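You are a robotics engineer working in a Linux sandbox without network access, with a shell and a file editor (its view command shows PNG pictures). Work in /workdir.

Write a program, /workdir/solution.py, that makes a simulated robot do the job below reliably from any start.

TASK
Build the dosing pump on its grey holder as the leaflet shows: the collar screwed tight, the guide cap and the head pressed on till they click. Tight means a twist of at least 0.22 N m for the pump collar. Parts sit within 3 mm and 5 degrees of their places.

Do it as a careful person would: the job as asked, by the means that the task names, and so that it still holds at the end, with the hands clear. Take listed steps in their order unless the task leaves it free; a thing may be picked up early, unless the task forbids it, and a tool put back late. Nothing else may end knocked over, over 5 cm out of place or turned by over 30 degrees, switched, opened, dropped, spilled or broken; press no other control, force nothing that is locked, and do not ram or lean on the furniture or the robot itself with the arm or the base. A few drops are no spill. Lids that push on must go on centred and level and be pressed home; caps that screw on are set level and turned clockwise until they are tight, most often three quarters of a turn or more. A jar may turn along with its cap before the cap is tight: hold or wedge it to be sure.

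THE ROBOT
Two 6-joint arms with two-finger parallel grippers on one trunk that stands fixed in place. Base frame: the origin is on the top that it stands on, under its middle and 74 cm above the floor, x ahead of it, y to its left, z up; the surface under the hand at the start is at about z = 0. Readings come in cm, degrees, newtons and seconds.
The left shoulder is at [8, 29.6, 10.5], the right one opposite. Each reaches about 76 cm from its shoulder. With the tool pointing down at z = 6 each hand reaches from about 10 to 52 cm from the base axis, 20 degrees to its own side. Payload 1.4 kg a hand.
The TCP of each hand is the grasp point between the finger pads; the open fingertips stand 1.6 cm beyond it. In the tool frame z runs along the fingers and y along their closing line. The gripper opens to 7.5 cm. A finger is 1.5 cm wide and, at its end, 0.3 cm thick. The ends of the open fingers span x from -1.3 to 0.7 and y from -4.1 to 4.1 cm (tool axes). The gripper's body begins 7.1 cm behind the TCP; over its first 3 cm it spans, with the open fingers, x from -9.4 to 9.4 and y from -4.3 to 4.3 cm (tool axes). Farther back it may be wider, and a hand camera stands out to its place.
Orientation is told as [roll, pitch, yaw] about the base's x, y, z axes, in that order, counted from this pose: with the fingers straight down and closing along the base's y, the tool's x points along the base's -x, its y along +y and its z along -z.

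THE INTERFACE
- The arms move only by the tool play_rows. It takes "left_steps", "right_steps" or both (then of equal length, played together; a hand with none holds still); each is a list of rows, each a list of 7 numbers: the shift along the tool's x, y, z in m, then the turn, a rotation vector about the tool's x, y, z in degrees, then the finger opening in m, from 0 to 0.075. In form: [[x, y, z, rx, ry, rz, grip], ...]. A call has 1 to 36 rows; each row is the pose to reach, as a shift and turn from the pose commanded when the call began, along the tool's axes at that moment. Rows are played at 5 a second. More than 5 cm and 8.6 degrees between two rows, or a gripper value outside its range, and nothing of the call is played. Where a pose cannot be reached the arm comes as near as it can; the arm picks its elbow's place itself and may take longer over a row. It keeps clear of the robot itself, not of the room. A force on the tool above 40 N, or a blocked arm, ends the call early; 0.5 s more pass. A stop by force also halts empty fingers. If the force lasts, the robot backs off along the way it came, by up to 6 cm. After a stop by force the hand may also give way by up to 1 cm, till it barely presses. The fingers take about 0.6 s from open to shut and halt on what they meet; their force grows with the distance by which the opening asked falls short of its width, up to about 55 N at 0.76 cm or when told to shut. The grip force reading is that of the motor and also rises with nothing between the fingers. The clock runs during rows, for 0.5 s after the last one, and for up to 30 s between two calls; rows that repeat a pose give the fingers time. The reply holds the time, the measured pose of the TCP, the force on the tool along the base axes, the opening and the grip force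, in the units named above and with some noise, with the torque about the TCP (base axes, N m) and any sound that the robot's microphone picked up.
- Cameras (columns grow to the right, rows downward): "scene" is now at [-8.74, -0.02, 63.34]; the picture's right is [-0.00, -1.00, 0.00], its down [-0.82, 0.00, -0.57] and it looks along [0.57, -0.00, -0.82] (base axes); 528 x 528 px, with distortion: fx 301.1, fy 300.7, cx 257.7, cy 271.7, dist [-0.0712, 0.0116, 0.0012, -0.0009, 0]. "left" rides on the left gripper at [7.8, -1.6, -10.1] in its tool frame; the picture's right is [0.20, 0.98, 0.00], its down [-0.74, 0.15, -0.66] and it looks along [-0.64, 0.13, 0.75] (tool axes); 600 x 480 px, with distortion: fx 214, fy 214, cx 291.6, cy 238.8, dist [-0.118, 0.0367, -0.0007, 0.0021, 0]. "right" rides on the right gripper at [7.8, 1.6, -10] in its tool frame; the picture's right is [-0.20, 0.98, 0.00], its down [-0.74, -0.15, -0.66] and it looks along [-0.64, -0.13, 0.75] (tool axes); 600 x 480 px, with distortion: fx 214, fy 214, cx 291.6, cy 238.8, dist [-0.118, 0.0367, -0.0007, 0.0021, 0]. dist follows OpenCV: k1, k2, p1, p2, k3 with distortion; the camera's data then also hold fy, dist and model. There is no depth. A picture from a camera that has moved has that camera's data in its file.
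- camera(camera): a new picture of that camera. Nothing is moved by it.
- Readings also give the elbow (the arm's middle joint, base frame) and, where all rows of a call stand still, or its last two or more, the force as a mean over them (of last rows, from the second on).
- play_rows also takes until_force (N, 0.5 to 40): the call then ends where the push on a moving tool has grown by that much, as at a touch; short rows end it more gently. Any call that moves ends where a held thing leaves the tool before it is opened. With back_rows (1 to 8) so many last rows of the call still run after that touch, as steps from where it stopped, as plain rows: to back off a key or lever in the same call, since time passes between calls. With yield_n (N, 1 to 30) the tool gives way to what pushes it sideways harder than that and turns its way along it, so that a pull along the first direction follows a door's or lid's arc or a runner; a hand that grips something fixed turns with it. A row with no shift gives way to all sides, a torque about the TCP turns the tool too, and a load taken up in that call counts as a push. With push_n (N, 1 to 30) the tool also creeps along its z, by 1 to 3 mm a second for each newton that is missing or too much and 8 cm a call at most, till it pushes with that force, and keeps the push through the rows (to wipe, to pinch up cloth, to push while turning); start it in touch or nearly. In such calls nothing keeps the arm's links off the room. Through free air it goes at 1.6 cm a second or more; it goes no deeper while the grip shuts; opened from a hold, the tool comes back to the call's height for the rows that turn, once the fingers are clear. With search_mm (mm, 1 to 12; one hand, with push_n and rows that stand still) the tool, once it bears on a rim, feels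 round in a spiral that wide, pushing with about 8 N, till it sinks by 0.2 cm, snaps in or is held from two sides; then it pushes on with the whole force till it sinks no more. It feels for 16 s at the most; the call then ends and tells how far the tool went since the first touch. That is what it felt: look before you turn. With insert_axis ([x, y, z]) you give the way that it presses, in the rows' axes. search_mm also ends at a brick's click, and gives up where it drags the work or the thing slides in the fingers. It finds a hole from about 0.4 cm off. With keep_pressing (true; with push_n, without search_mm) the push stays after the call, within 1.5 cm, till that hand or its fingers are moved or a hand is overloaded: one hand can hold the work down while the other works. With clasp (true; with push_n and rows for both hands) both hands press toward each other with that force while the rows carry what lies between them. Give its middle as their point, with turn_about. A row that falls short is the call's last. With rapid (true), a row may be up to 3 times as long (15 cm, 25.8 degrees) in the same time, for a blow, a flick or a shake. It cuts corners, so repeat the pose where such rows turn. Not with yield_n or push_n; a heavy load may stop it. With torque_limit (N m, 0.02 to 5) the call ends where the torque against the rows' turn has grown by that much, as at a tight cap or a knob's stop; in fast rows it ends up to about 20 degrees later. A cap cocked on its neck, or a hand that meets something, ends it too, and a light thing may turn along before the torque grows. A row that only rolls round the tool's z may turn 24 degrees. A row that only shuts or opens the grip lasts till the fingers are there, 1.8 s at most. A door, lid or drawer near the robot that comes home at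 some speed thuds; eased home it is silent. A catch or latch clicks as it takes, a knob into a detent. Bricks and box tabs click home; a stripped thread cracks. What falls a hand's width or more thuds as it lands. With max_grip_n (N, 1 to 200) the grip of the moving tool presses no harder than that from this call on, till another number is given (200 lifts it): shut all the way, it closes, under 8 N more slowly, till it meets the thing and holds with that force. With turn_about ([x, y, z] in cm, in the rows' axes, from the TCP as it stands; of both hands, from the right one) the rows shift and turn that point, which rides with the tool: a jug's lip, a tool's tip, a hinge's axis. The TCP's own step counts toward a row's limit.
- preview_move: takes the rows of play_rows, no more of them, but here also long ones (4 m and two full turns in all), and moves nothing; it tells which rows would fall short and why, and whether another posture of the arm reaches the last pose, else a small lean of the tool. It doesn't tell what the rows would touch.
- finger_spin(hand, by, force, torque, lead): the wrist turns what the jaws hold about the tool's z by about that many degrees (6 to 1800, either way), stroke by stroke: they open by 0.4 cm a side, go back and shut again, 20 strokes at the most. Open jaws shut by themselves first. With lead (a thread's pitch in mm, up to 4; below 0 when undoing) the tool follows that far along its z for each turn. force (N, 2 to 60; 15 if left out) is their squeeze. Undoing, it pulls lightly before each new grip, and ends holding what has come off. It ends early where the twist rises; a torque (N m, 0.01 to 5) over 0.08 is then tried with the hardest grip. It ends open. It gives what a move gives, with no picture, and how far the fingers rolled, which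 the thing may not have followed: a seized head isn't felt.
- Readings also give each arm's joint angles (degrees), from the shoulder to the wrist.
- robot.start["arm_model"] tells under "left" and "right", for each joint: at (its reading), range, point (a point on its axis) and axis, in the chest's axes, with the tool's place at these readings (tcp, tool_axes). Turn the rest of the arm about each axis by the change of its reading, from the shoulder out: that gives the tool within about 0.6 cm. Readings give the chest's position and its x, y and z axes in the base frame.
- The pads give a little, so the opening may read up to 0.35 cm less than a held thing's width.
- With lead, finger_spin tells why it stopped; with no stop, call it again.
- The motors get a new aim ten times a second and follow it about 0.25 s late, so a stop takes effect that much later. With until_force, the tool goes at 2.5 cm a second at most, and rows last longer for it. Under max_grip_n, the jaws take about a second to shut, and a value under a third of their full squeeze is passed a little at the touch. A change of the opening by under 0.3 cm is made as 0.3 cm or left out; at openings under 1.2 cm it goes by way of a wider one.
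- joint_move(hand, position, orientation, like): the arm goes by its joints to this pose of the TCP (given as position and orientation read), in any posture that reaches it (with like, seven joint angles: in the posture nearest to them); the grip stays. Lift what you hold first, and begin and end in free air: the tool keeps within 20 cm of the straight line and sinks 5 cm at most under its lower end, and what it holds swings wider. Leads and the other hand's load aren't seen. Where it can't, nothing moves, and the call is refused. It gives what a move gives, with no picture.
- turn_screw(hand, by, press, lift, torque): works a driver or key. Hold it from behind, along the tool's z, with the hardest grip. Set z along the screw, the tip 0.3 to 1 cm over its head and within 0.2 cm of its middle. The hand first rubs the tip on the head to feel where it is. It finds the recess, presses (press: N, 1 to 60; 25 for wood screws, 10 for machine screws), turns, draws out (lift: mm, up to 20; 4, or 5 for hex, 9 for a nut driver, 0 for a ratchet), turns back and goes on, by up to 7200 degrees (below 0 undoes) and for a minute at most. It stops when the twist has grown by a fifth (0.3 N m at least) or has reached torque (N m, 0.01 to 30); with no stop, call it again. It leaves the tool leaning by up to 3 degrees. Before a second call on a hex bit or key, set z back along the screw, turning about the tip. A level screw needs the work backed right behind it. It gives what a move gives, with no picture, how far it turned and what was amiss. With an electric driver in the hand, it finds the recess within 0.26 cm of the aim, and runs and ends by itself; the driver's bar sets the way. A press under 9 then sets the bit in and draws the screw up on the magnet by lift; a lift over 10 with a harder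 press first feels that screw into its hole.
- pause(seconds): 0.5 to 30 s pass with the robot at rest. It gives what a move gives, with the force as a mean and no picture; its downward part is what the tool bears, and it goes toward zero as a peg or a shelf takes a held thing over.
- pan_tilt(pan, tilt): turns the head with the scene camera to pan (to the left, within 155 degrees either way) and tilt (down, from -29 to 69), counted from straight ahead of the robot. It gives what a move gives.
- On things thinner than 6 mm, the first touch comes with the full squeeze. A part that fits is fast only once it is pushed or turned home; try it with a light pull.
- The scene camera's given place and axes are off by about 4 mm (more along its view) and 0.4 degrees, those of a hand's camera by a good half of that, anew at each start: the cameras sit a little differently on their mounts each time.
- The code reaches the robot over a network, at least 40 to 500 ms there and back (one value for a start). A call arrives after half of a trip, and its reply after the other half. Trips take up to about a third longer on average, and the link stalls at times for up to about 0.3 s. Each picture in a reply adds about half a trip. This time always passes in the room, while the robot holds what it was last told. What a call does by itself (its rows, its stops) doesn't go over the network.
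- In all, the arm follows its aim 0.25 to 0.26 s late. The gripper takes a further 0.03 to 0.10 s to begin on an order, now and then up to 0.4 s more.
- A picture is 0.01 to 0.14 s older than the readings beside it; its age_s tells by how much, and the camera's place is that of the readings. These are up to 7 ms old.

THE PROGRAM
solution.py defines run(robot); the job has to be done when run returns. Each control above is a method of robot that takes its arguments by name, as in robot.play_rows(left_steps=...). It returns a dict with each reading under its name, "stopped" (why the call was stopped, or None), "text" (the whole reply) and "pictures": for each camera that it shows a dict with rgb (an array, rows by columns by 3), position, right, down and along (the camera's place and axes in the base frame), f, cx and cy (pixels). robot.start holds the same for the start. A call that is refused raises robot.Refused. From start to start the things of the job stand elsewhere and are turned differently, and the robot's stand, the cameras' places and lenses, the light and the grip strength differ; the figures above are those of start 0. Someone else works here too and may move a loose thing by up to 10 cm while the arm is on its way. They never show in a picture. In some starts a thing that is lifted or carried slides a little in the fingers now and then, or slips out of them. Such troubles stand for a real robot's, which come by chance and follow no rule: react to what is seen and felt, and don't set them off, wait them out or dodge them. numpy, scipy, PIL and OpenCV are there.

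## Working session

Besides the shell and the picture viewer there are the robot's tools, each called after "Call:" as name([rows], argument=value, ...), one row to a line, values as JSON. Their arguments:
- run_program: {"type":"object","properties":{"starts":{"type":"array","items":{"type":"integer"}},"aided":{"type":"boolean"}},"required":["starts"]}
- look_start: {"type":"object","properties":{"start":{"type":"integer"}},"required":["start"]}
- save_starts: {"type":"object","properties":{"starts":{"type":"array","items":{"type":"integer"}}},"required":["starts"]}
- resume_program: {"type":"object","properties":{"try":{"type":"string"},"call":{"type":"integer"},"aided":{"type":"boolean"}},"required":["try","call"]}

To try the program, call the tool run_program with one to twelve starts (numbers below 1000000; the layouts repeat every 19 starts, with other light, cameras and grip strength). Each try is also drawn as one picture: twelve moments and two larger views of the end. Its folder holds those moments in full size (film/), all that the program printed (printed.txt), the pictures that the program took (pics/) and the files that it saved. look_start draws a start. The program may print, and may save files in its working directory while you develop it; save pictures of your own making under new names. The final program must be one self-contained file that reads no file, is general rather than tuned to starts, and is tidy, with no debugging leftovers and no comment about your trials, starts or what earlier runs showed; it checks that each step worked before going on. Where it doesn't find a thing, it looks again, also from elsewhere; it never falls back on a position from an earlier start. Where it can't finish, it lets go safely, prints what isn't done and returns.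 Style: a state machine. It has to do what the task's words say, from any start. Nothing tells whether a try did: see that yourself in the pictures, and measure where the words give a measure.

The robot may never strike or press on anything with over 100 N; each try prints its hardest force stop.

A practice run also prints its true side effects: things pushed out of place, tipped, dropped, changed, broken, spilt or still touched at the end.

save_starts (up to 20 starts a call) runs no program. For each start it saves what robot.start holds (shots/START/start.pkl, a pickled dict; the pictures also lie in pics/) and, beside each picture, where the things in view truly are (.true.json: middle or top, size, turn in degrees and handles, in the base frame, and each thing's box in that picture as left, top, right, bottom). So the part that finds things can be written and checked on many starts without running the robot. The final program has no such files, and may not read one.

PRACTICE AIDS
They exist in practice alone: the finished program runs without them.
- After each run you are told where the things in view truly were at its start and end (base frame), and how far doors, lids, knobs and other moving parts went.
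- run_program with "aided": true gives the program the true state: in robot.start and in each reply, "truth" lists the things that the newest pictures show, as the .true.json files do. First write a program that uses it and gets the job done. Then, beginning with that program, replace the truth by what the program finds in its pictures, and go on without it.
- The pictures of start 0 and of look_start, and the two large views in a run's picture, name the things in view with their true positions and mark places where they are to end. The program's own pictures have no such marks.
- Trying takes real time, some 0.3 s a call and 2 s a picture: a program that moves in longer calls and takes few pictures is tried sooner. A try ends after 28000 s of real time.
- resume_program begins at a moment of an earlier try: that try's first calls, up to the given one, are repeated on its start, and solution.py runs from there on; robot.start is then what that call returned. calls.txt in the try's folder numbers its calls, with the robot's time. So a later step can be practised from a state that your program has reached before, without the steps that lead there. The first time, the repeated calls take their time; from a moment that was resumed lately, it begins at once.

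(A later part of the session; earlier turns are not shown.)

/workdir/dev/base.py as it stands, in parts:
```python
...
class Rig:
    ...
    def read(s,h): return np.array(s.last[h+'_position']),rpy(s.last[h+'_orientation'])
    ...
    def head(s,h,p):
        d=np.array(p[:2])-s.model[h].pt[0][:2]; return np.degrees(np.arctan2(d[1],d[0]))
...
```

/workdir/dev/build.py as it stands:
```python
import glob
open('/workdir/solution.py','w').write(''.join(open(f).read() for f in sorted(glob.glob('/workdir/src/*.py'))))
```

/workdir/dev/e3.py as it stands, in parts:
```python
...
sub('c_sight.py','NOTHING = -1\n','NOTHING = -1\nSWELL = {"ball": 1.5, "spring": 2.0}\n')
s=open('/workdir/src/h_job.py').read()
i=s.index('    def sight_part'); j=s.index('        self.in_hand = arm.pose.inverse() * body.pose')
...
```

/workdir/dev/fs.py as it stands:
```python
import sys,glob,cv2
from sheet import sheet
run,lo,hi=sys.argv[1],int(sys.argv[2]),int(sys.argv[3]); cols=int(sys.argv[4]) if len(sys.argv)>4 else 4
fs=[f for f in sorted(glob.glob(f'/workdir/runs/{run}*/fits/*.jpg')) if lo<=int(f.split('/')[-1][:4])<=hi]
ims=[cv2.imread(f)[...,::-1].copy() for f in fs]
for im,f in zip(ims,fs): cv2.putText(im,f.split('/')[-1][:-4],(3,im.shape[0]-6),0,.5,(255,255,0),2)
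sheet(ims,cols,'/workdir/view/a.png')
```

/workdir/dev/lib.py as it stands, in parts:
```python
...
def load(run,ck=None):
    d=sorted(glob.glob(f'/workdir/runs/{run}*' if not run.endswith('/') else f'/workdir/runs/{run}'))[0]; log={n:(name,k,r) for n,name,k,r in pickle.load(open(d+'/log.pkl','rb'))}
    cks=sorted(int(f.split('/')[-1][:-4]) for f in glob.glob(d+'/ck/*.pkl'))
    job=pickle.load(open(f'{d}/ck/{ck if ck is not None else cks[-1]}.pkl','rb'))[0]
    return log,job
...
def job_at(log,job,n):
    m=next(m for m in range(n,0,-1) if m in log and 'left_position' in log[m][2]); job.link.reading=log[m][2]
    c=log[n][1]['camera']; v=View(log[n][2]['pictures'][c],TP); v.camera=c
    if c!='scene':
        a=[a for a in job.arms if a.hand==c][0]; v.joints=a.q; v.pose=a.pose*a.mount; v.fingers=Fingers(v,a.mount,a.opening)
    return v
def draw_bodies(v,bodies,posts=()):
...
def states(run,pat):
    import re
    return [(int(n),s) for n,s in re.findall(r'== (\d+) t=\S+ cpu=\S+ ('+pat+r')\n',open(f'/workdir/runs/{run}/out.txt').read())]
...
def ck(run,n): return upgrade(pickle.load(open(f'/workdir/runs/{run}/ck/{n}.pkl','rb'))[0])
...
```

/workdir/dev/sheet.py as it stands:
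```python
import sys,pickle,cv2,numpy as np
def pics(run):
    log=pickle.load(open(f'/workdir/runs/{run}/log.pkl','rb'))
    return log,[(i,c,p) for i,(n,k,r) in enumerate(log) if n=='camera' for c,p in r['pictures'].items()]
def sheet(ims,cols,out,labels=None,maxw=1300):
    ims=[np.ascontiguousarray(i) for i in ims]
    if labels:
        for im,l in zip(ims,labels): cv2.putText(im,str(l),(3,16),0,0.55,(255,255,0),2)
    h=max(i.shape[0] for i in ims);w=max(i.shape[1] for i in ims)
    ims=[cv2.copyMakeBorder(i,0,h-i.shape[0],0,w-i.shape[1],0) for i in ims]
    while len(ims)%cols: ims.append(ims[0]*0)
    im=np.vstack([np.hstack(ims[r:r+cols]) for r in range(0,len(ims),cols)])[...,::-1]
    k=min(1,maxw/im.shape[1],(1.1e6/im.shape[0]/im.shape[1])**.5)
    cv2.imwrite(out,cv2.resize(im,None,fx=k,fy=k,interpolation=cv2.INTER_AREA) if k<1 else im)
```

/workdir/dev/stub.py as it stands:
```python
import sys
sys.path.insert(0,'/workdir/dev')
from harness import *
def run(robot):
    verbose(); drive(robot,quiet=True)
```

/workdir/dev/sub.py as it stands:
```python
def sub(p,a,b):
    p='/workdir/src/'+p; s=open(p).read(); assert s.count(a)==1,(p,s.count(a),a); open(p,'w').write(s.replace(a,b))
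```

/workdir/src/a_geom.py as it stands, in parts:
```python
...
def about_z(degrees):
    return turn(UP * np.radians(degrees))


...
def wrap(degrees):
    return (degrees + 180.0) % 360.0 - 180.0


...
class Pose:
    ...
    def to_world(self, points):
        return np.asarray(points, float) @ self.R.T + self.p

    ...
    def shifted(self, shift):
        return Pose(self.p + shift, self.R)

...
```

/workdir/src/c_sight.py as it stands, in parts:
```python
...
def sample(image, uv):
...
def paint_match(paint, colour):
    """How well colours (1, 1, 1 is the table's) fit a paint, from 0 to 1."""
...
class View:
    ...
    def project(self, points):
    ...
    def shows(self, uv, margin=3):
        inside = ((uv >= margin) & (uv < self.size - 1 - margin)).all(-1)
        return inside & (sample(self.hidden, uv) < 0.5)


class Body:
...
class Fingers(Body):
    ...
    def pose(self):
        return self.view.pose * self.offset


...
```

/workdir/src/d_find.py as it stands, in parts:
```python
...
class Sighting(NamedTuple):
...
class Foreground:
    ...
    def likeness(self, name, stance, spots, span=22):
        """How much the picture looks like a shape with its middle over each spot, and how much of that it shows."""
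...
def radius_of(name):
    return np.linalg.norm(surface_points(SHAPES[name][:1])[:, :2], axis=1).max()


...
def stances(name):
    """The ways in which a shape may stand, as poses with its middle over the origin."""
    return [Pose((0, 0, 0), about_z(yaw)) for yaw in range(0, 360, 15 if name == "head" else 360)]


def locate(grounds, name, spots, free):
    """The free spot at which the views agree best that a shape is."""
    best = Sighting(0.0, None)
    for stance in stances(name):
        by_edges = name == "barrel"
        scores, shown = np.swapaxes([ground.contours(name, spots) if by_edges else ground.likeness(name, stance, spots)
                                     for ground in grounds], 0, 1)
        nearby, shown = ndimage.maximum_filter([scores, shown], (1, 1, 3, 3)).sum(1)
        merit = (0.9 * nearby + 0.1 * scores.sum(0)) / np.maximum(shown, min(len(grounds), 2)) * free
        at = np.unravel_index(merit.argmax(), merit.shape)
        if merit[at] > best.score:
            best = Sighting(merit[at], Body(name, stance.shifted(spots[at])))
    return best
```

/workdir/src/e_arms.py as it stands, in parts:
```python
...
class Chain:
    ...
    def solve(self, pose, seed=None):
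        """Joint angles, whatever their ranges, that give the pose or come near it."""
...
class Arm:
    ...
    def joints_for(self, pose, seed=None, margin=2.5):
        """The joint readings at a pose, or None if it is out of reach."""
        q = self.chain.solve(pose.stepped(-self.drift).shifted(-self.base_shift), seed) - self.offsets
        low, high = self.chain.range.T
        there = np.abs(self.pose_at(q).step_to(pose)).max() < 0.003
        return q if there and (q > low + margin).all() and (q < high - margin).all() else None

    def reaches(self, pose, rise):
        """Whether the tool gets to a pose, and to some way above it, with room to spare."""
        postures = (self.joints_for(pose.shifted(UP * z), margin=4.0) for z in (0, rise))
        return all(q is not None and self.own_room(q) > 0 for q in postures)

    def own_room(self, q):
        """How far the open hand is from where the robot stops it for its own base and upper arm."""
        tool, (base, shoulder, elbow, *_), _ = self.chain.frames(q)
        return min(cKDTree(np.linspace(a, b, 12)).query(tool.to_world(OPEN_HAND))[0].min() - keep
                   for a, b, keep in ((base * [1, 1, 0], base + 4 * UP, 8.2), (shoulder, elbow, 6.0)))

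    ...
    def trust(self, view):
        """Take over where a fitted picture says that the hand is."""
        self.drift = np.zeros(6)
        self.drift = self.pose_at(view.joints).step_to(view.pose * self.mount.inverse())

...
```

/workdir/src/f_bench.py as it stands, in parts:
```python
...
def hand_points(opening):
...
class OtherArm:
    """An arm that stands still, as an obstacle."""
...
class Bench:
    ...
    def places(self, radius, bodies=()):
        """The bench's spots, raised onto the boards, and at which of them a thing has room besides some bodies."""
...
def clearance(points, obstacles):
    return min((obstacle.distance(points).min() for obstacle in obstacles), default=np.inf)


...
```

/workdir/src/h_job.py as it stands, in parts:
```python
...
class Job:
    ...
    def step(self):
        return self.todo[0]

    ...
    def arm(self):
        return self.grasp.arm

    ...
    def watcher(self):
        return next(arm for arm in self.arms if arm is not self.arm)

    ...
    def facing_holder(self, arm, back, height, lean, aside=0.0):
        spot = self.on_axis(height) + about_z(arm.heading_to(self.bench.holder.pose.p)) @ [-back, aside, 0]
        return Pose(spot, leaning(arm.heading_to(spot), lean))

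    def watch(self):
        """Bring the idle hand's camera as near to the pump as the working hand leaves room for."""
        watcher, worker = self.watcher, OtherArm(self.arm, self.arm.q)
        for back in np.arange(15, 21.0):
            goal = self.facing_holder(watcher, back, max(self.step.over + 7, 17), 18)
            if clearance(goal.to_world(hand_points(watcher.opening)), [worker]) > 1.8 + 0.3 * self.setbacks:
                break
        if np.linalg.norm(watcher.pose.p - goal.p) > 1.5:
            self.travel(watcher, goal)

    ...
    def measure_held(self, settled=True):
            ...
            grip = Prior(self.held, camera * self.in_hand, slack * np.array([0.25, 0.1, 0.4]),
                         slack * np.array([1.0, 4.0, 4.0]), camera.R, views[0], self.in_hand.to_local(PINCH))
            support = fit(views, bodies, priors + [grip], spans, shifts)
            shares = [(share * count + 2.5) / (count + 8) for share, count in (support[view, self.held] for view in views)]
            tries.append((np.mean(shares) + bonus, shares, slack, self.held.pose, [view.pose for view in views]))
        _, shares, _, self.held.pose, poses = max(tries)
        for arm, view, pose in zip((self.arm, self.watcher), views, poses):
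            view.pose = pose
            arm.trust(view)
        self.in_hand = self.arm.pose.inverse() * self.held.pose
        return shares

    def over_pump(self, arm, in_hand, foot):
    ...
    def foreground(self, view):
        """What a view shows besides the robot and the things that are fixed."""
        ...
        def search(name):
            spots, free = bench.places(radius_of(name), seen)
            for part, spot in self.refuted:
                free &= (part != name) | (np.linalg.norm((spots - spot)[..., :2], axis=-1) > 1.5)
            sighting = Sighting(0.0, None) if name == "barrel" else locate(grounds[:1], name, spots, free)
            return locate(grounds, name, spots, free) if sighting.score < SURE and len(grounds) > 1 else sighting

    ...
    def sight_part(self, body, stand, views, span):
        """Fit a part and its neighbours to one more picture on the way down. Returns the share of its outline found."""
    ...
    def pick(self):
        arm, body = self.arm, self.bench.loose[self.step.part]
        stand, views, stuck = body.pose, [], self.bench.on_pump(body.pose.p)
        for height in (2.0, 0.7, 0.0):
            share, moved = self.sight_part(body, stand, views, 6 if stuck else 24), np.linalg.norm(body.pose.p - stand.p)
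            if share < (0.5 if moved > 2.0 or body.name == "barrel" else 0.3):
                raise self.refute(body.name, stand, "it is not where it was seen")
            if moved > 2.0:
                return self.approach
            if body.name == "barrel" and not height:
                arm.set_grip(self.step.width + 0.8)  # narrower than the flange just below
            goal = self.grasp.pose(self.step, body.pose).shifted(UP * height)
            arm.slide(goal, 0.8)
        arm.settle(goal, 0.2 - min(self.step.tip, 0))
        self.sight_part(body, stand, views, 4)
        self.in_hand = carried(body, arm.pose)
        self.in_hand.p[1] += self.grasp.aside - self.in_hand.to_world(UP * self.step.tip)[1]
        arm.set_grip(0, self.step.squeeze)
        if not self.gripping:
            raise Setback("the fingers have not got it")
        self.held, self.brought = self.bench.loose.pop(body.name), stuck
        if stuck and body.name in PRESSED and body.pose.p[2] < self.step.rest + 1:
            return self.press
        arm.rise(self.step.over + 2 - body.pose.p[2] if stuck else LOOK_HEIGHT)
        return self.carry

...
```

```bash
cd /workdir/dev && cat lib.py | head -80; cat sub.py
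```

```text
import glob,sys,pickle,json
sys.path.insert(0,'/workdir/dev')
for _f in sorted(glob.glob('/workdir/src/*.py')): exec(compile(open(_f).read(),_f,'exec'))
from sheet import sheet,pics
np.set_printoptions(precision=2,suppress=True,linewidth=200)
TP=np.array([(x,y,0.) for x in np.arange(10,50,1.5) for y in np.arange(-32,30,1.5)])
TN={'gasket':'gasket','pump barrel':'barrel','valve ball':'ball','ball cage':'cage','pump spring':'spring','piston':'piston','pump collar':'collar','guide cap':'cap','pump head':'head'}
def true_bodies(things):
    B={}
    for t in things:
        if t['name'] in TN:
            n=TN[t['name']]; p=np.array(t['centre'],float); p[2]=t['foot_top_z'][0] if n!='ball' else p[2]-.8
            R=about_z(t['yaw']) if n=='head' else np.eye(3)
            if n=='head': p-=R[:,0]*2.5
            B[n]=Body(n,Pose(p,R))
    return B
def overlay(view,bodies,zoom=3,box=None,span=2,pad=15):
    o=Outline(view,bodies); im=np.clip(view.colour*150,0,255).astype(np.uint8)
    if not len(o.uv): return im
    off,w=o.measure(view,span)
    if box is None: box=np.r_[np.maximum(o.uv.min(0)-pad,0),np.minimum(o.uv.max(0)+pad,view.size)].astype(int)
    if zoom>20: zoom=zoom/max(box[2]-box[0],box[3]-box[1])
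    im=cv2.resize(im[box[1]:box[3],box[0]:box[2]],None,fx=zoom,fy=zoom,interpolation=cv2.INTER_CUBIC)
    for uv,n,d,k in zip(o.uv,o.normal,off,w):
        a=(uv-box[:2]+.5)*zoom-.5; b=(uv+n*d-box[:2]+.5)*zoom-.5
        cv2.circle(im,tuple((a*8).astype(int)),10,(0,255,0) if k>.12 and abs(d)<1 else (255,0,255),-1,cv2.LINE_AA,3)
        if k>.12: cv2.line(im,tuple((a*8).astype(int)),tuple((b*8).astype(int)),(255,255,0),1,cv2.LINE_AA,3)
    return im[::-1,::-1] if view.f[0]<260 else im
def dims(views,bodies,span=2.5,acc=None,show=True):
    acc={} if acc is None else acc
    for v in views:
        o=Outline(v,bodies,1.5)
        if not len(o.uv): continue
        off,w=o.measure(v,span)
        for k in np.flatnonzero(w>.2):
            b=bodies[o.owner[k]]; s=b.solids[o.solid[k]]; F=b.pose*s.frame; L=F.to_local(o.points[k])
            if isinstance(s,Lathe):
                r=np.hypot(*L[:2]); on=np.abs(s.a-[r,L[2]]).max(1)<1e-6
                key=(b.name,int(o.solid[k]),'circ' if on.any() else 'side',round(r,2),round(L[2],2) if on.any() else -1)
                D=np.array([[L[0]/r,L[1]/r,0],[0,0,1]])@F.R.T
            elif isinstance(s,Hull): continue
            elif 0:
                e=[0 if abs(L[a]-s.ends[0,a])<1e-6 else 1 if abs(L[a]-s.ends[1,a])<1e-6 else -1 for a in range(3)]
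                a=0 if e[0]>=0 else 1
                if e[2]<0: continue
                key=(b.name,int(o.solid[k]),'xy'[a],round(abs(L[a]),2),round(L[2],2)); D=np.array([np.eye(3)[a]*np.sign(L[a]),[0,0,1]])@F.R.T
            else:
                key=(b.name,0,'ball',s.radius,-1); D=np.array([unit(L),[0,0,0]])@F.R.T
            J=(v.project(o.points[k]+1e-3*D)-o.uv[k])@o.normal[k]*1e3
            acc.setdefault(key,[]).append((J[0],J[1],off[k],w[k]))
    if show:
        for key in sorted(acc):
            A=np.array(acc[key])
            if len(A)<12: continue
            x=np.zeros(2)
            for _ in range(5):
                ww=A[:,3]/(1+((A[:,2]-A[:,:2]@x)/.5)**2); H=(A[:,:2].T*ww)@A[:,:2]+np.eye(2)*30
                x=np.linalg.solve(H,(A[:,:2].T*ww)@A[:,2])
            print(*key,len(A),'dr,dz',x,'sd',np.sqrt(np.diag(np.linalg.inv(H))))
    return acc
def tool_of(log,i,c):
    for j in range(i,-1,-1):
        r=log[j][2]
        if c+'_position' in r: return Pose(r[c+'_position'],tool_axes(*r[c+'_orientation'])),r
def load(run,ck=None):
    d=sorted(glob.glob(f'/workdir/runs/{run}*' if not run.endswith('/') else f'/workdir/runs/{run}'))[0]; log={n:(name,k,r) for n,name,k,r in pickle.load(open(d+'/log.pkl','rb'))}
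    cks=sorted(int(f.split('/')[-1][:-4]) for f in glob.glob(d+'/ck/*.pkl'))
    job=pickle.load(open(f'{d}/ck/{ck if ck is not None else cks[-1]}.pkl','rb'))[0]
    return log,job
def view_at(log,job,n):
    name,k,r=log[n]; c=k['camera']; v=View(r['pictures'][c],TP)
    if c!='scene':
        a=[a for a in job.arms if a.hand==c][0]; rd=next((log[m][2] for m in range(n,0,-1) if m in log and c+'_opening' in log[m][2]),job.link.reading); v.joints=a.chain.solve(Pose(rd[c+'_position'],tool_axes(*rd[c+'_orientation']))); v.pose=a.pose_at(v.joints)*a.mount
        o=next((log[m][2][c+'_opening'] for m in range(n,0,-1) if m in log and c+'_opening' in log[m][2]),7.5); v.fingers=Fingers(v,a.mount,o)
    return v
def raw(log,ns,out='/workdir/view/a.png',cols=3,box=None,zoom=1):
    ims=[]
    for n in ns:
        c=log[n][1]['camera']; im=log[n][2]['pictures'][c]['rgb']; im=im if c=='scene' else im[::-1,::-1]
        if box: im=im[box[1]:box[3],box[0]:box[2]]
def sub(p,a,b):
    p='/workdir/src/'+p; s=open(p).read(); assert s.count(a)==1,(p,s.count(a),a); open(p,'w').write(s.replace(a,b))
```

```bash
cd /workdir/dev && sed -n 80,140p lib.py | cut -c1-260; cat > /tmp/w.py <<'E'
from lib import *
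job=job_at('031_start41',284) if 0 else None
import inspect
E

```

```text
        if box: im=im[box[1]:box[3],box[0]:box[2]]
        ims.append(cv2.resize(np.ascontiguousarray(im),None,fx=zoom,fy=zoom,interpolation=cv2.INTER_CUBIC))
    sheet(ims,cols,out,[f"{n} {log[n][1]['camera']}" for n in ns])
def truth_of_start(s):
    th={}
    for c in ['scene','left','right']:
        for t in json.load(open(f'/workdir/shots/{s%19}/pics/000_{c}.true.json'))['things']: th.setdefault(t['name'],t)
    return th
def job_at(log,job,n):
    m=next(m for m in range(n,0,-1) if m in log and 'left_position' in log[m][2]); job.link.reading=log[m][2]
    c=log[n][1]['camera']; v=View(log[n][2]['pictures'][c],TP); v.camera=c
    if c!='scene':
        a=[a for a in job.arms if a.hand==c][0]; v.joints=a.q; v.pose=a.pose*a.mount; v.fingers=Fingers(v,a.mount,a.opening)
    return v
def draw_bodies(v,bodies,posts=()):
    im=np.clip(v.colour*150,0,255).astype(np.uint8)
    for b in bodies:
        for c in b.clouds[:3]:
            uv=v.project(c); uv=uv[uv[:,0]>-9e3].astype(np.int32)
            if len(uv): cv2.polylines(im,[cv2.convexHull(uv)],True,(255,255,0),1)
    for p in posts:
        a=np.linspace(0,6.28,20); c=np.array([p.frame.p+[p.radius*np.cos(t),p.radius*np.sin(t),z] for t in a for z in(0,p.top)])
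        uv=v.project(c); uv=uv[uv[:,0]>-9e3].astype(np.int32)
        if len(uv): cv2.polylines(im,[cv2.convexHull(uv)],True,(255,0,255),1)
    return im
class Replay:
    class Refused(Exception): pass
    def __init__(s,log,n): s.log,s.n=log,n
    def __getattr__(s,name):
        def f(**k):
            while True:
                s.n+=1; nm,kk,r=s.log[s.n]
                if nm==name and kk.get('camera')==k.get('camera'): return r
                if 'left_position' in r: s.job.link.reading=r
        return f
def replay(run,n,log=None):
    log=log or load(run+'/',0)[0]
    job,state,truth=pickle.load(open(f'/workdir/runs/{run}/ck/{n}.pkl','rb')); job.link.robot=Replay(log,n); job.link.robot.job=job
    return job
def states(run,pat):
    import re
    return [(int(n),s) for n,s in re.findall(r'== (\d+) t=\S+ cpu=\S+ ('+pat+r')\n',open(f'/workdir/runs/{run}/out.txt').read())]
_replay=replay
def upgrade(job):
    for a in job.arms:
        if not hasattr(a,'learnt'): a.learnt=np.zeros(6)
    if not hasattr(job,'brought'): job.brought=False
    return job
def replay(run,n,log=None): return upgrade(_replay(run,n,log))
_upgrade=upgrade
def upgrade(job):
    b=job.bench
    for body in b.fixed+list(b.loose.values())+([job.held] if job.held else []): body.solids=SHAPES[body.name]
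    if job.grasp is not None and len(job.grasp)<len(Grasp._fields): job.grasp=Grasp(*job.grasp)
    return _upgrade(job)
def ck(run,n): return upgrade(pickle.load(open(f'/workdir/runs/{run}/ck/{n}.pkl','rb'))[0])
def true_at(job,run,name):
    h=job.bench.holder.pose.p; return true_bodies(truth_of_start(int(run[9:])).values())[name].pose.p+h-np.array([28 if h[0]<30.5 else 33,-5 if h[1]<-2.5 else 0,0])
```

```bash
cd /workdir/dev && cat > /tmp/w.py <<'E'
from lib import *
job=ck('031_start41',285)
w=job.watcher; worker=OtherArm(job.arm,job.arm.q)
print(job.arm.pose.p, w.chain.range.T)
for lean in (10,18,26):
  for aside in (0,-3,3):
    row=[]
    for back in range(15,21):
        g=job.facing_holder(w,back,22.7,lean,aside); q=w.joints_for(g)
        row.append(f"{'ok' if q is not None else '--'} {clearance(g.to_world(hand_points(w.opening)),[worker]):4.1f} {w.own_room(w.chain.solve(g)):4.1f}")
    print(lean,aside,' | '.join(row))
print(w.chain.solve(job.facing_holder(w,18,22.7,18)))
E
PYTHONPATH=. python /tmp/w.py
```

```text
Traceback (most recent call last):
  File "/tmp/w.py", line 1, in <module>
    from lib import *
  File "/workdir/dev/lib.py", line 3, in <module>
    for _f in sorted(glob.glob('/workdir/src/*.py')): exec(compile(open(_f).read(),_f,'exec'))
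                                                      ~~~~^^^^^^^^^^^^^^^^^^^^^^^^^^^^^^^^^^^^
  File "/workdir/src/a_geom.py", line 10, in <module>
    import cv2
ModuleNotFoundError: No module named 'cv2'
```

```bash
cd /workdir/dev && echo $PYTHONPATH; PYTHONPATH=.:$PYTHONPATH python /tmp/w.py
```

```text
[27.   -4.65 20.55] [[-148.  -88.    2.  -88.    2. -118.]
 [ 173.  118.  175.   88.  178.  118.]]
10 0 -- -0.8  3.8 | --  0.2  3.3 | --  1.2  2.9 | --  2.2  2.5 | --  3.2  2.1 | --  4.2  1.7
10 -3 -- -0.5  3.9 | --  0.2  3.4 | --  1.2  3.0 | --  2.1  2.6 | --  3.1  2.2 | --  4.1  1.8
10 3 --  0.9  3.9 | --  1.5  3.4 | --  2.3  3.0 | --  3.1  2.6 | --  3.9  2.2 | --  4.8  1.8
18 0 ok  0.7  4.4 | ok  1.6  3.9 | --  2.5  3.4 | --  3.5  3.0 | --  4.5  2.5 | --  5.4  2.1
18 -3 ok  0.8  4.5 | ok  1.6  4.0 | --  2.5  3.6 | --  3.4  3.1 | --  4.4  2.7 | --  5.3  2.2
18 3 ok  1.7  4.5 | ok  2.7  4.0 | ok  3.6  3.6 | --  4.4  3.1 | --  5.2  2.7 | --  6.1  2.2
26 0 ok  2.2  4.8 | ok  3.1  4.3 | ok  4.0  3.8 | ok  5.0  3.3 | ok  5.9  2.8 | ok  6.9  2.4
26 -3 ok  2.3  4.9 | ok  3.1  4.4 | ok  4.0  3.9 | ok  4.9  3.4 | ok  5.8  3.0 | ok  6.8  2.5
26 3 ok  3.0  4.9 | ok  4.0  4.4 | ok  4.8  3.9 | ok  5.7  3.4 | ok  6.5  3.0 | ok  7.4  2.5
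[ 49.33 -27.01 100.04  88.97  90.     0.02]
```

```bash
cd /workdir/dev && cat > /tmp/x.py <<'E'
from sub import sub
sub('h_job.py','''        for back in np.arange(15, 21.0):
            goal = self.facing_holder(watcher, back, max(self.step.over + 7, 17), 18)
            if clearance(goal.to_world(hand_points(watcher.opening)), [worker]) > 1.8 + 0.3 * self.setbacks:
                break
''','''        for lean, back in itertools.product((18, 24, 30), range(15, 21)):
            goal = self.facing_holder(watcher, back, max(self.step.over + 7, 17), lean)
            room = clearance(goal.to_world(hand_points(watcher.opening)), [worker])
            if room > 1.8 + 0.3 * self.setbacks and watcher.reaches(goal, 0):
                break
''')
E
PYTHONPATH=. python /tmp/x.py; awk '/== 418 /{f=1} f' ../runs/031_start22/out.txt | grep -v "slide err" | cut -c1-200 | tail -42 | head -24; python fs.py 031_start22 418 426 4
```

```text
== 475 t=824.0 cpu=187 put_down_head
  grip (6.16,) 6.18 0.0
== 479 t=837.1 cpu=190 find_head
  scan 1 head(30,-19)
== 481 t=841.0 cpu=192 approach_head
  grasp right [24.23 22.    6.16  0.    0.  ] radial 24
== 482 t=845.8 cpu=192 pick_head
  part [ 29.88 -19.69  -0.01] sup 0.96 toolerr [0.49 0.47 4.78] true [27.5, -19.8, 1.5] tilt 0 z [0.0, 2.9] yaw -171.0
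  part [ 29.88 -19.68  -0.02] sup 0.92 toolerr [0.06 0.13 2.22] true [27.5, -19.8, 1.5] tilt 0 z [0.0, 2.9] yaw -171.0
  part [ 29.88 -19.66  -0.03] sup 0.85 toolerr [-0.02  0.08  0.66] true [27.5, -19.8, 1.5] tilt 0 z [0.0, 2.9] yaw -171.0
  part [ 29.88 -19.64  -0.04] sup 0.94 toolerr [ 0.02 -0.01 -0.15] true [27.5, -19.8, 1.5] tilt 0 z [0.0, 2.9] yaw -171.0
  grip (0, 40) 3.84 32.9
== 491 t=859.2 cpu=196 carry_head
== 493 t=868.6 cpu=196 align_head
  held [ 0.08 -0.37 17.94] tilt 0.7 yaw -90 sup [0.83 0.6 ] in [ 0.68 -0.    2.86] o 3.84 F [-2.6, -2.5, -3.0] true [28.1, -7.8, 19.6] tilt 1 z [18.1, 21.0] yaw -90.0
  stem [-0.03 -0.09 15.2 ] 1.0 true [28.0, -5.0, 11.6] tilt 0 z [7.8, 15.4]
     anchor right
  held [-0.02 -0.1  16.78] tilt 0.4 yaw -90 sup [0.77 0.62] in [ 0.67 -0.01  2.88] o 3.84 F [2.9, 2.4, 2.6] true [28.1, -7.6, 18.4] tilt 0 z [16.9, 19.9] yaw -90.0
  held [ 0.02 -0.07 15.99] tilt 0.7 yaw -89 sup [0.73 0.61] in [ 0.67 -0.01  2.88] o 3.84 F [1.5, 2.8, 2.8] true [28.1, -7.5, 17.6] tilt 0 z [16.1, 19.1] yaw -90.0
== 504 t=877.6 cpu=203 insert_head
     nudge err [-0.14]
  held [ 0.11  0.05 15.  ] tilt 2.4 yaw -89 sup [0.69 0.56] in [ 0.67 -0.01  2.89] o 3.84 F [-0.4, -0.1, 0.6] true [28.2, -7.4, 16.7] tilt 2 z [15.1, 18.3] yaw -90.0
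  held [-0.07  0.01 14.89] tilt 0.9 yaw -90 sup [0.71 0.58] in [ 0.66 -0.01  2.9 ] o 3.84 F [2.4, 1.9, 5.8] true [28.0, -7.5, 16.4] tilt 2 z [14.8, 18.0] yaw -90.0
  held [-0.05  0.04 14.8 ] tilt 0.8 yaw -90 sup [0.7  0.64] in [ 0.66 -0.02  2.91] o 3.84 F [-0.3, -0.8, 6.2] true [28.0, -7.5, 16.4] tilt 2 z [14.8, 17.9] yaw -90.0
```

View /workdir/view/a.png

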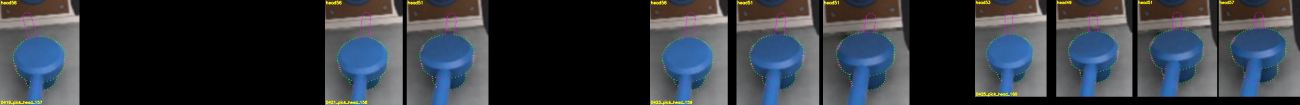

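```bash
cd /workdir/dev && cat > /tmp/w.py <<'E'
from lib import *
log=load('031_start22/',0)[0]
job=ck('031_start22',417)
v=job_at(log,job,417)
b=job.bench.loose['head']; print(b.pose.p,b.pose.yaw)
g=job.foreground(v)
spots,free=job.bench.places(radius_of('head'))
for st in stances('head')[::2]:
    s,sh=g.likeness('head',st,spots); m=s*free; at=np.unravel_index(m.argmax(),m.shape); at2=np.unravel_index(s.argmax(),m.shape); print(round(st.yaw),round(float(m[at]),2),spots[at],round(float(s[at2]),2),spots[at2])
im=draw_bodies(v,[b]); im[~g.open]=im[~g.open]//2
uv=v.project(b.pose.p).astype(int)
im2=np.clip(v.colour*150,0,255).astype(np.uint8)
sheet([cv2.resize(i[uv[1]-50:uv[1]+50,uv[0]-60:uv[0]+60],None,fx=4,fy=4) for i in (im,im2)],2,'/workdir/view/a.png')
E
PYTHONPATH=.:$PYTHONPATH python /tmp/w.py
```

```text
[ 40.8 -23.6   0. ] 0.0
0 0.85 [ 40.8 -23.6   0. ] 0.85 [ 40.8 -23.6   0. ]
30 0.84 [ 40.8 -23.6   0. ] 0.84 [ 40.8 -23.6   0. ]
60 0.82 [ 40.8 -23.6   0. ] 0.82 [ 40.8 -23.6   0. ]
90 0.79 [ 40.8 -23.6   0. ] 0.79 [ 40.8 -23.6   0. ]
120 0.8 [ 40.8 -23.6   0. ] 0.8 [ 40.8 -23.6   0. ]
150 0.79 [ 40.8 -23.6   0. ] 0.79 [ 40.8 -23.6   0. ]
180 0.85 [ 40.8 -23.6   0. ] 0.85 [ 40.8 -23.6   0. ]
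-150 0.79 [ 40.8 -23.6   0. ] 0.79 [ 40.8 -23.6   0. ]
-120 0.78 [ 40.8 -23.6   0. ] 0.78 [ 40.8 -23.6   0. ]
-90 0.78 [ 40.8 -23.6   0. ] 0.78 [ 40.8 -23.6   0. ]
-60 0.84 [ 40.8 -23.6   0. ] 0.84 [ 40.8 -23.6   0. ]
-30 0.84 [ 40.8 -23.6   0. ] 0.84 [ 40.8 -23.6   0. ]
```

View /workdir/view/a.png

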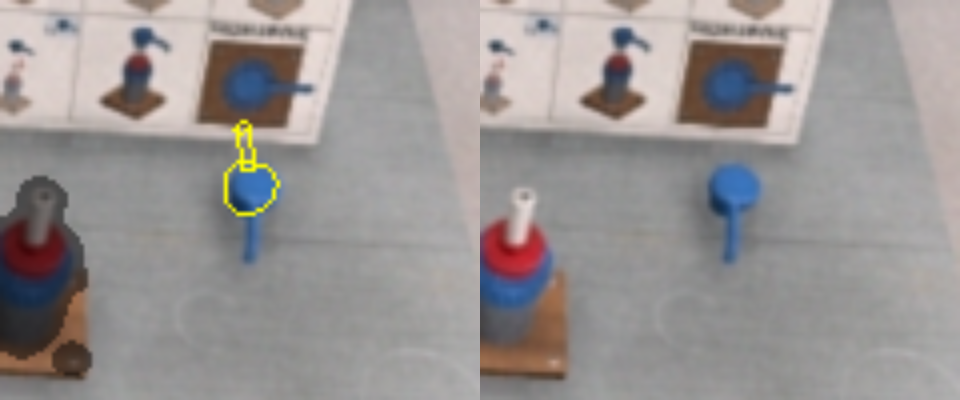

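```bash
cd /workdir/dev && cat > /tmp/x.py <<'E'
from sub import sub
sub('d_find.py','''def locate(grounds, name, spots, free):''','''def aim_spout(head, views):
    """Turn the head to where the views show its spout, unless that is about where it points already."""
    yaws = head.pose.yaw + np.arange(0, 360, 2.0)
    spout = np.linspace((3.4, 0, 2.2), (6.0, 0, 2.2), 8)
    points, blue = np.array([Pose(head.pose.p, about_z(yaw)).to_world(spout) for yaw in yaws]), 0
    for view in views:
        uv = view.project(points)
        blue += np.where(view.shows(uv), paint_match("blue", sample(view.colour, uv)), 0.3).mean(1)
    blue = ndimage.gaussian_filter1d(blue, 2.0, mode="wrap")
    if blue.max() > blue[0] + 0.15:
        head.pose = Pose(head.pose.p, about_z(yaws[blue.argmax()]))


def locate(grounds, name, spots, free):''')
sub('d_find.py','''            best = Sighting(merit[at], Body(name, stance.shifted(spots[at])))
    return best''','''            best = Sighting(merit[at], Body(name, stance.shifted(spots[at])))
    if best.body and name == "head":
        aim_spout(best.body, [ground.view for ground in grounds])
    return best''')
sub('h_job.py','''        arm.trust(view)
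        if body.solids[0].paint == "steel":''','''        arm.trust(view)
        if body.name == "head" and len(views) == 1:
            aim_spout(body, views)
        if body.solids[0].paint == "steel":''')
sub('h_job.py','''            share, moved = self.sight_part(body, stand, views, 6 if stuck else 24), np.linalg.norm(body.pose.p - stand.p)
''','''            share = self.sight_part(body, stand, views, 6 if stuck else 24)
            moved = np.linalg.norm(body.pose.p - stand.p) + abs(wrap(body.pose.yaw - stand.yaw)) / 15
''')
E
PYTHONPATH=. python /tmp/x.py
cat > /tmp/w.py <<'E'
from lib import *
import lib,re
_aim=lib.aim_spout
res=[]
def aim(head,views):
    y=head.pose.yaw; _aim(head,views); res.append((y,head.pose.yaw))
lib.aim_spout=aim
import os
for run in sorted(glob.glob('/workdir/runs/031*')+glob.glob('/workdir/runs/027*')):
    run=os.path.basename(run)
    try: log=load(run+'/',0)[0]
    except Exception as e: continue
    txt=open(f'/workdir/runs/{run}/out.txt').read()
    for n,s in states(run,'approach_head'):
        job=ck(run,n); v=job_at(log,job,n) if log[n][0]=='camera' else None
        if v is None: continue
        g=job.foreground(v); spots,free=job.bench.places(radius_of('head')); res.clear()
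        sc,b=locate([g],'head',spots,free)
        m=re.search(r'== %d .*approach_head\n(?:.*\n)*?  part.* yaw (\S+)'%n,txt)
        print(run,n,round(float(sc),2),np.round(res[0]),m and m.group(1))
E
PYTHONPATH=.:$PYTHONPATH python /tmp/w.py
```

```text
027_start23 409 0.87 [15. 21.] 24.0
027_start23 425 0.87 [-75. -69.] -70.0
027_start30 535 0.87 [90. 90.] 82.0
027_start30 552 0.86 [-150. -150.] -152.0
027_start35 400 0.89 [150. 150.] 148.0
027_start35 417 0.86 [150. 150.] 155.0
027_start37 493 0.87 [120. 120.] 126.0
027_start37 511 0.84 [-135. -135.] -130.0
027_start46 444 0.84 [ 0. -4.] -6.0
027_start46 465 0.87 [-75. -75.] -69.0
027_start46 523 0.75 [-105. -105.] None
027_start46 526 0.75 [-105. -105.] None
027_start46 529 0.75 [-105. -105.] None
027_start46 532 0.75 [-105. -105.] None
027_start46 535 0.76 [-105. -105.] None
027_start46 538 0.75 [-105. -105.] None
027_start46 541 0.75 [-105. -105.] None
027_start46 544 0.75 [-105. -105.] None
031_start22 417 0.85 [  0. 174.] 173.0
031_start22 434 0.88 [105. 105.] 98.0
031_start22 450 0.86 [120. 114.] 113.0
031_start22 465 0.85 [120. 120.] 113.0
031_start22 481 0.85 [-165. -165.] -171.0
031_start31 400 0.88 [-90. -90.] -90.0
031_start38 436 0.85 [75. 75.] 69.0
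031_start38 452 0.83 [150. 150.] 145.0
031_start39 400 0.87 [75. 75.] 70.0
031_start39 416 0.83 [165. 159.] 156.0
031_start45 410 0.87 [165. 165.] 170.0
031_start45 426 0.88 [-165. -165.] -163.0
031_start48 424 0.87 [-30. 162.] 162.0
031_start48 440 0.86 [135. 135.] 130.0
031_start50 410 0.85 [-90. -90.] -90.0
```

```bash
cd /workdir/dev && awk '/== 465 /{f=1} f' ../runs/027_start46/out.txt | grep -v "slide err\|held\|part" | cut -c1-150 | head -50
```

```text
== 465 t=748.6 cpu=158 approach_head
     anchor right
  grasp right [68.1  22.    6.16  0.  ] radial 22
== 467 t=755.4 cpu=158 pick_head
     anchor right
  grip (0, 40) 3.86 39.4
== 477 t=766.7 cpu=160 carry_head
     anchor left
== 480 t=774.9 cpu=160 align_head
  stem [ 0.04 -0.1  15.4 ] 1.0 true [33.1, 0.0, 11.6] tilt 0 z [7.8, 15.4]
     nudge err [-0.07 -0.03]
     nudge err [-0.06 -0.01]
     nudge err [0.04 0.02]
== 495 t=788.2 cpu=168 insert_head
     nudge err [0.03]
== 504 t=798.7 cpu=173 press_head
  grip (0, 200) 3.84 49.9
   load -4.0 [-0.   -0.06 14.99] 0.1 [-2.1, -3.2, 3.9]
   load -7.0 [-0.01 -0.2  14.87] 0.4 [-0.3, 0.2, 6.8]
   load -10.0 [-0.12 -0.08 14.38] 0.7 [0.2, 0.2, 11.9]
   load -13.0 [-0.1  -0.21 14.29] 0.1 [0.4, 0.5, 14.9]
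   load -16.0 [-0.18 -0.3  14.06] 1.4 [-1.8, -2.2, 17.4]
   load -19.0 [-0.37 -0.23 13.99] 0.3 [0.6, -0.2, 19.2]
   [512 play_rows] None ['heard: snap']
   load -22.0 [-0.13 -0.33 13.28] 2.1 [-1.9, -0.8, 21.9]
     anchor right
== 516 t=817.2 cpu=175 let_go_head
   [517 play_rows] None ["right hand out of reach, approached as far as the arm can: row 1 (row 1: the arm can't take that pose from this posture; sho
     anchor right
head: the right arm fell short
== 518 t=821.8 cpu=175 recover_head
  grip (5.26,) 5.24 0.0
== 520 t=824.5 cpu=175 find_head
  scan 1 head(47,-2)
== 523 t=832.0 cpu=177 approach_head
head: no grasp reaches it
== 523 t=832.0 cpu=177 recover_head
  grip (5.26,) 5.24 0.1
== 525 t=836.4 cpu=177 find_head
  scan 1 head(47,-2)
== 526 t=836.4 cpu=179 approach_head
head: no grasp reaches it
== 526 t=836.4 cpu=179 recover_head
  grip (5.26,) 5.24 0.0
== 528 t=840.8 cpu=179 find_head
  scan 1 head(47,-2)
== 529 t=840.8 cpu=181 approach_head
head: no grasp reaches it
== 529 t=840.8 cpu=181 recover_head
  grip (5.26,) 5.24 0.0
```

```bash
cd /workdir && python dev/build.py && python -c "import solution" && cp solution.py dev/solution_v1.py
```

```text
(no output)
```

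Call:
run_program(starts=[52,53,60])

```text
start 52: the program ran to its end; ended at 772 s after 479 calls; force stops 1, the hardest at 40 N; side effects: none; picture: runs/032_start52/film.png
truly, at the start (base frame, cm): gasket middle [38.5, 12.3, 1.9], turned -92.0 degrees; pump barrel middle [26.8, 5.5, 4.2], turned -115.0 degrees; valve ball middle [23.1, 17.5, 0.8], turned 39.0 degrees; ball cage middle [35.0, 29.9, 0.9], turned 49.0 degrees; pump spring middle [46.8, 3.8, 1.5], turned 10.0 degrees; piston middle [41.4, -12.2, 3.8], turned 167.0 degrees; pump collar middle [35.8, -20.6, 1.1], turned -178.0 degrees; guide cap middle [29.8, -28.5, 1.0], turned 85.0 degrees; pump head middle [18.7, 2.6, 1.5], turned 90.0 degrees; green screw cap middle [30.5, 36.0, 1.8], turned -90.0 degrees; blue dish soap bottle middle [41.0, 35.0, 6.9], turned -83.0 degrees; blue nozzle middle [27.5, 42.0, 0.9], turned -90.0 degrees; yellow nozzle middle [28.5, 48.0, 0.9], turned -90.0 degrees; green dust cover middle [27.5, 55.0, 1.3], turned -90.0 degrees; leaflet middle [61.7, -4.8, 13.3], turned -90.0 degrees; leaflet middle [61.9, 59.0, 13.3], turned -90.0 degrees
truly, at the end (base frame, cm): piston middle [33.0, -0.1, 11.6], turned -173.0 degrees; pump collar middle [33.0, 0.0, 7.9], turned -154.0 degrees; guide cap middle [33.0, 0.0, 10.3], turned 127.0 degrees; pump head middle [33.0, -2.5, 15.4], turned -91.0 degrees; green screw cap middle [30.5, 36.0, 1.8], turned -90.0 degrees; blue nozzle middle [27.5, 42.0, 0.9], turned -90.0 degrees; blue dish soap bottle middle [41.0, 35.0, 6.9], turned -83.0 degrees; yellow nozzle middle [28.5, 48.0, 0.9], turned -90.0 degrees; green dust cover middle [27.5, 55.0, 1.3], turned -90.0 degrees

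start 53: the program ran to its end; ended at 902 s after 503 calls; force stops 1, the hardest at 40 N; side effects: none; picture: runs/032_start53/film.png
truly, at the start (base frame, cm): gasket middle [38.7, 12.5, 1.9], turned -90.0 degrees; pump barrel middle [53.0, 22.6, 4.2], turned 79.0 degrees; valve ball middle [43.9, 8.5, 0.8], turned 46.0 degrees; ball cage middle [48.2, 16.5, 0.9], turned 178.0 degrees; pump spring middle [43.0, -3.4, 1.5], turned 57.0 degrees; piston middle [40.3, -20.9, 3.8], turned 167.0 degrees; pump collar middle [22.1, 10.0, 1.1], turned 170.0 degrees; guide cap middle [17.4, -16.1, 1.0], turned -116.0 degrees; pump head middle [33.9, -9.8, 1.5], turned 82.0 degrees; blue dish soap bottle middle [41.0, 35.0, 6.9], turned -83.0 degrees; green screw cap middle [30.5, 36.0, 1.8], turned -90.0 degrees; blue nozzle middle [27.5, 42.0, 0.9], turned -90.0 degrees; leaflet middle [60.4, -8.4, 13.3], turned -92.0 degrees; yellow nozzle middle [28.5, 48.0, 0.9], turned -90.0 degrees; green dust cover middle [27.5, 55.0, 1.3], turned -90.0 degrees; leaflet middle [61.9, 59.0, 13.3], turned -90.0 degrees
truly, at the end (base frame, cm): piston middle [33.0, -0.1, 11.6], turned -166.0 degrees; pump collar middle [33.0, 0.0, 7.9], turned 165.0 degrees; guide cap middle [33.1, -0.1, 10.3], turned -74.0 degrees; pump head middle [33.1, -2.5, 15.4], turned -90.0 degrees; green screw cap middle [30.5, 36.0, 1.8], turned -90.0 degrees; blue nozzle middle [27.5, 42.0, 0.9], turned -90.0 degrees; blue dish soap bottle middle [41.0, 35.0, 6.9], turned -83.0 degrees; yellow nozzle middle [28.5, 48.0, 0.9], turned -90.0 degrees
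spring: the right arm was stopped: stopped in row 11 (right hand): the held thing left the tool; the commanded pose is now the measured one
spring: it is not in the barrel

start 60: the program ran to its end; ended at 984 s after 582 calls; force stops 0; side effects: none; picture: runs/032_start60/film.png
truly, at the start (base frame, cm): gasket middle [33.6, 6.9, 1.9], turned -90.0 degrees; pump barrel middle [18.8, 27.7, 4.2], turned -63.0 degrees; valve ball middle [33.6, 24.4, 0.8], turned -135.0 degrees; ball cage middle [42.4, -4.3, 0.9], turned 164.0 degrees; pump spring middle [43.9, -10.8, 1.5], turned -39.0 degrees; piston middle [13.4, -6.6, 3.8], turned -77.0 degrees; pump collar middle [42.1, 6.9, 1.1], turned -3.0 degrees; guide cap middle [25.8, -16.5, 1.0], turned 11.0 degrees; pump head middle [38.2, -23.2, 1.5], turned 173.0 degrees; blue dish soap bottle middle [36.0, 30.0, 6.9], turned -83.0 degrees; green screw cap middle [25.5, 31.0, 1.8], turned -90.0 degrees; blue nozzle middle [22.5, 37.0, 0.9], turned -90.0 degrees; yellow nozzle middle [23.5, 43.0, 0.9], turned -90.0 degrees; leaflet middle [56.9, -9.0, 13.3], turned -90.0 degrees; green dust cover middle [22.5, 50.0, 1.3], turned -90.0 degrees; leaflet middle [56.9, 54.0, 13.3], turned -90.0 degrees
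truly, at the end (base frame, cm): piston middle [27.9, -5.0, 11.6], turned -103.0 degrees; pump collar middle [28.0, -5.0, 7.9], turned -37.0 degrees; guide cap middle [27.9, -5.0, 10.3], turned 25.0 degrees; pump head middle [27.8, -7.5, 15.4], turned -90.0 degrees; blue dish soap bottle middle [36.0, 30.0, 6.9], turned -83.0 degrees; green screw cap middle [25.5, 31.0, 1.8], turned -90.0 degrees; blue nozzle middle [22.5, 37.0, 0.9], turned -90.0 degrees; yellow nozzle middle [23.5, 43.0, 0.9], turned -90.0 degrees; green dust cover middle [22.5, 50.0, 1.3], turned -90.0 degrees; leaflet middle [56.9, 54.0, 13.3], turned -90.0 degrees; green dish soap bottle middle [37.0, 70.0, 6.9], turned -99.0 degrees; leaflet middle [56.9, -9.0, 13.3], turned -90.0 degrees
barrel: it is not where it was seen
barrel: the right arm fell short
barrel: the right arm fell short
spring: it does not come over the middle
spring: it is caught on the barrel's rim
spring: it is caught on the barrel's rim
spring: it is caught on the barrel's rim
```

```bash
cd /workdir && ls runs/032_start60 runs/032_start60/pics | head -20; grep -n -i "limit\|force on" runs/032_start5[23]/calls.txt | cut -c1-260; head -c 600 runs/032_start60/calls.txt; grep -n -i "reach\|stopp" runs/032_start60/calls.txt | cut -c1-300 | head
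```

```text
runs/032_start60:
calls.txt
film
film.png
pics
printed.txt
solution.py

runs/032_start60/pics:
000_left.json
000_left.png
000_right.json
000_right.png
000_scene.json
000_scene.png
009_scene.json
009_scene.png
010_scene.json
010_scene.png
011_left.json
1 0.8 s joint_move
2 3.6 s play_rows
3 5.4 s play_rows
4 6.2 s joint_move
5 9.0 s play_rows
6 10.8 s play_rows
7 10.8 s camera
8 16.0 s camera
9 16.3 s camera
10 20.4 s play_rows
11 20.5 s camera
12 23.3 s play_rows
13 23.3 s camera
14 25.9 s play_rows
15 25.9 s camera
16 28.5 s play_rows
17 28.5 s camera
18 33.4 s play_rows
19 33.4 s camera
20 37.1 s play_rows
21 37.2 s camera
22 39.9 s play_rows
23 39.9 s camera
24 42.3 s play_rows
25 42.4 s camera
26 44.8 s play_rows
27 44.9 s camera
28 48.4 s play_rows
29 56.9 s camera
30 70.8 s play_rows
31 70.9 s camera
32 73.0 s play_rows
33 73.1 s came
```

View /workdir/runs/032_start60/film.png

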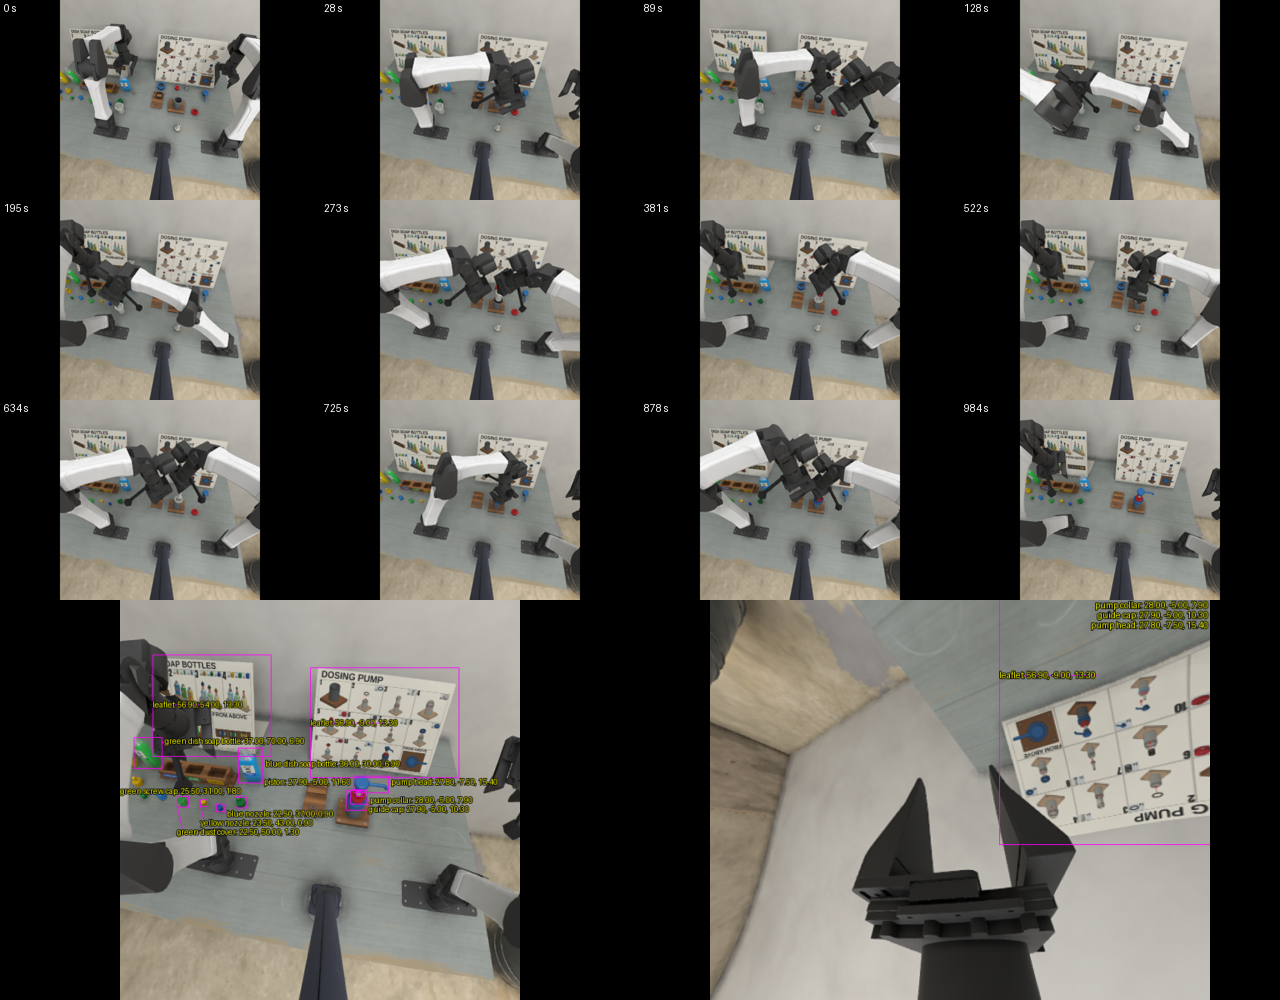

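```bash
cd /workdir && cp dev/stub.py solution.py
```

```text
(no output)
```

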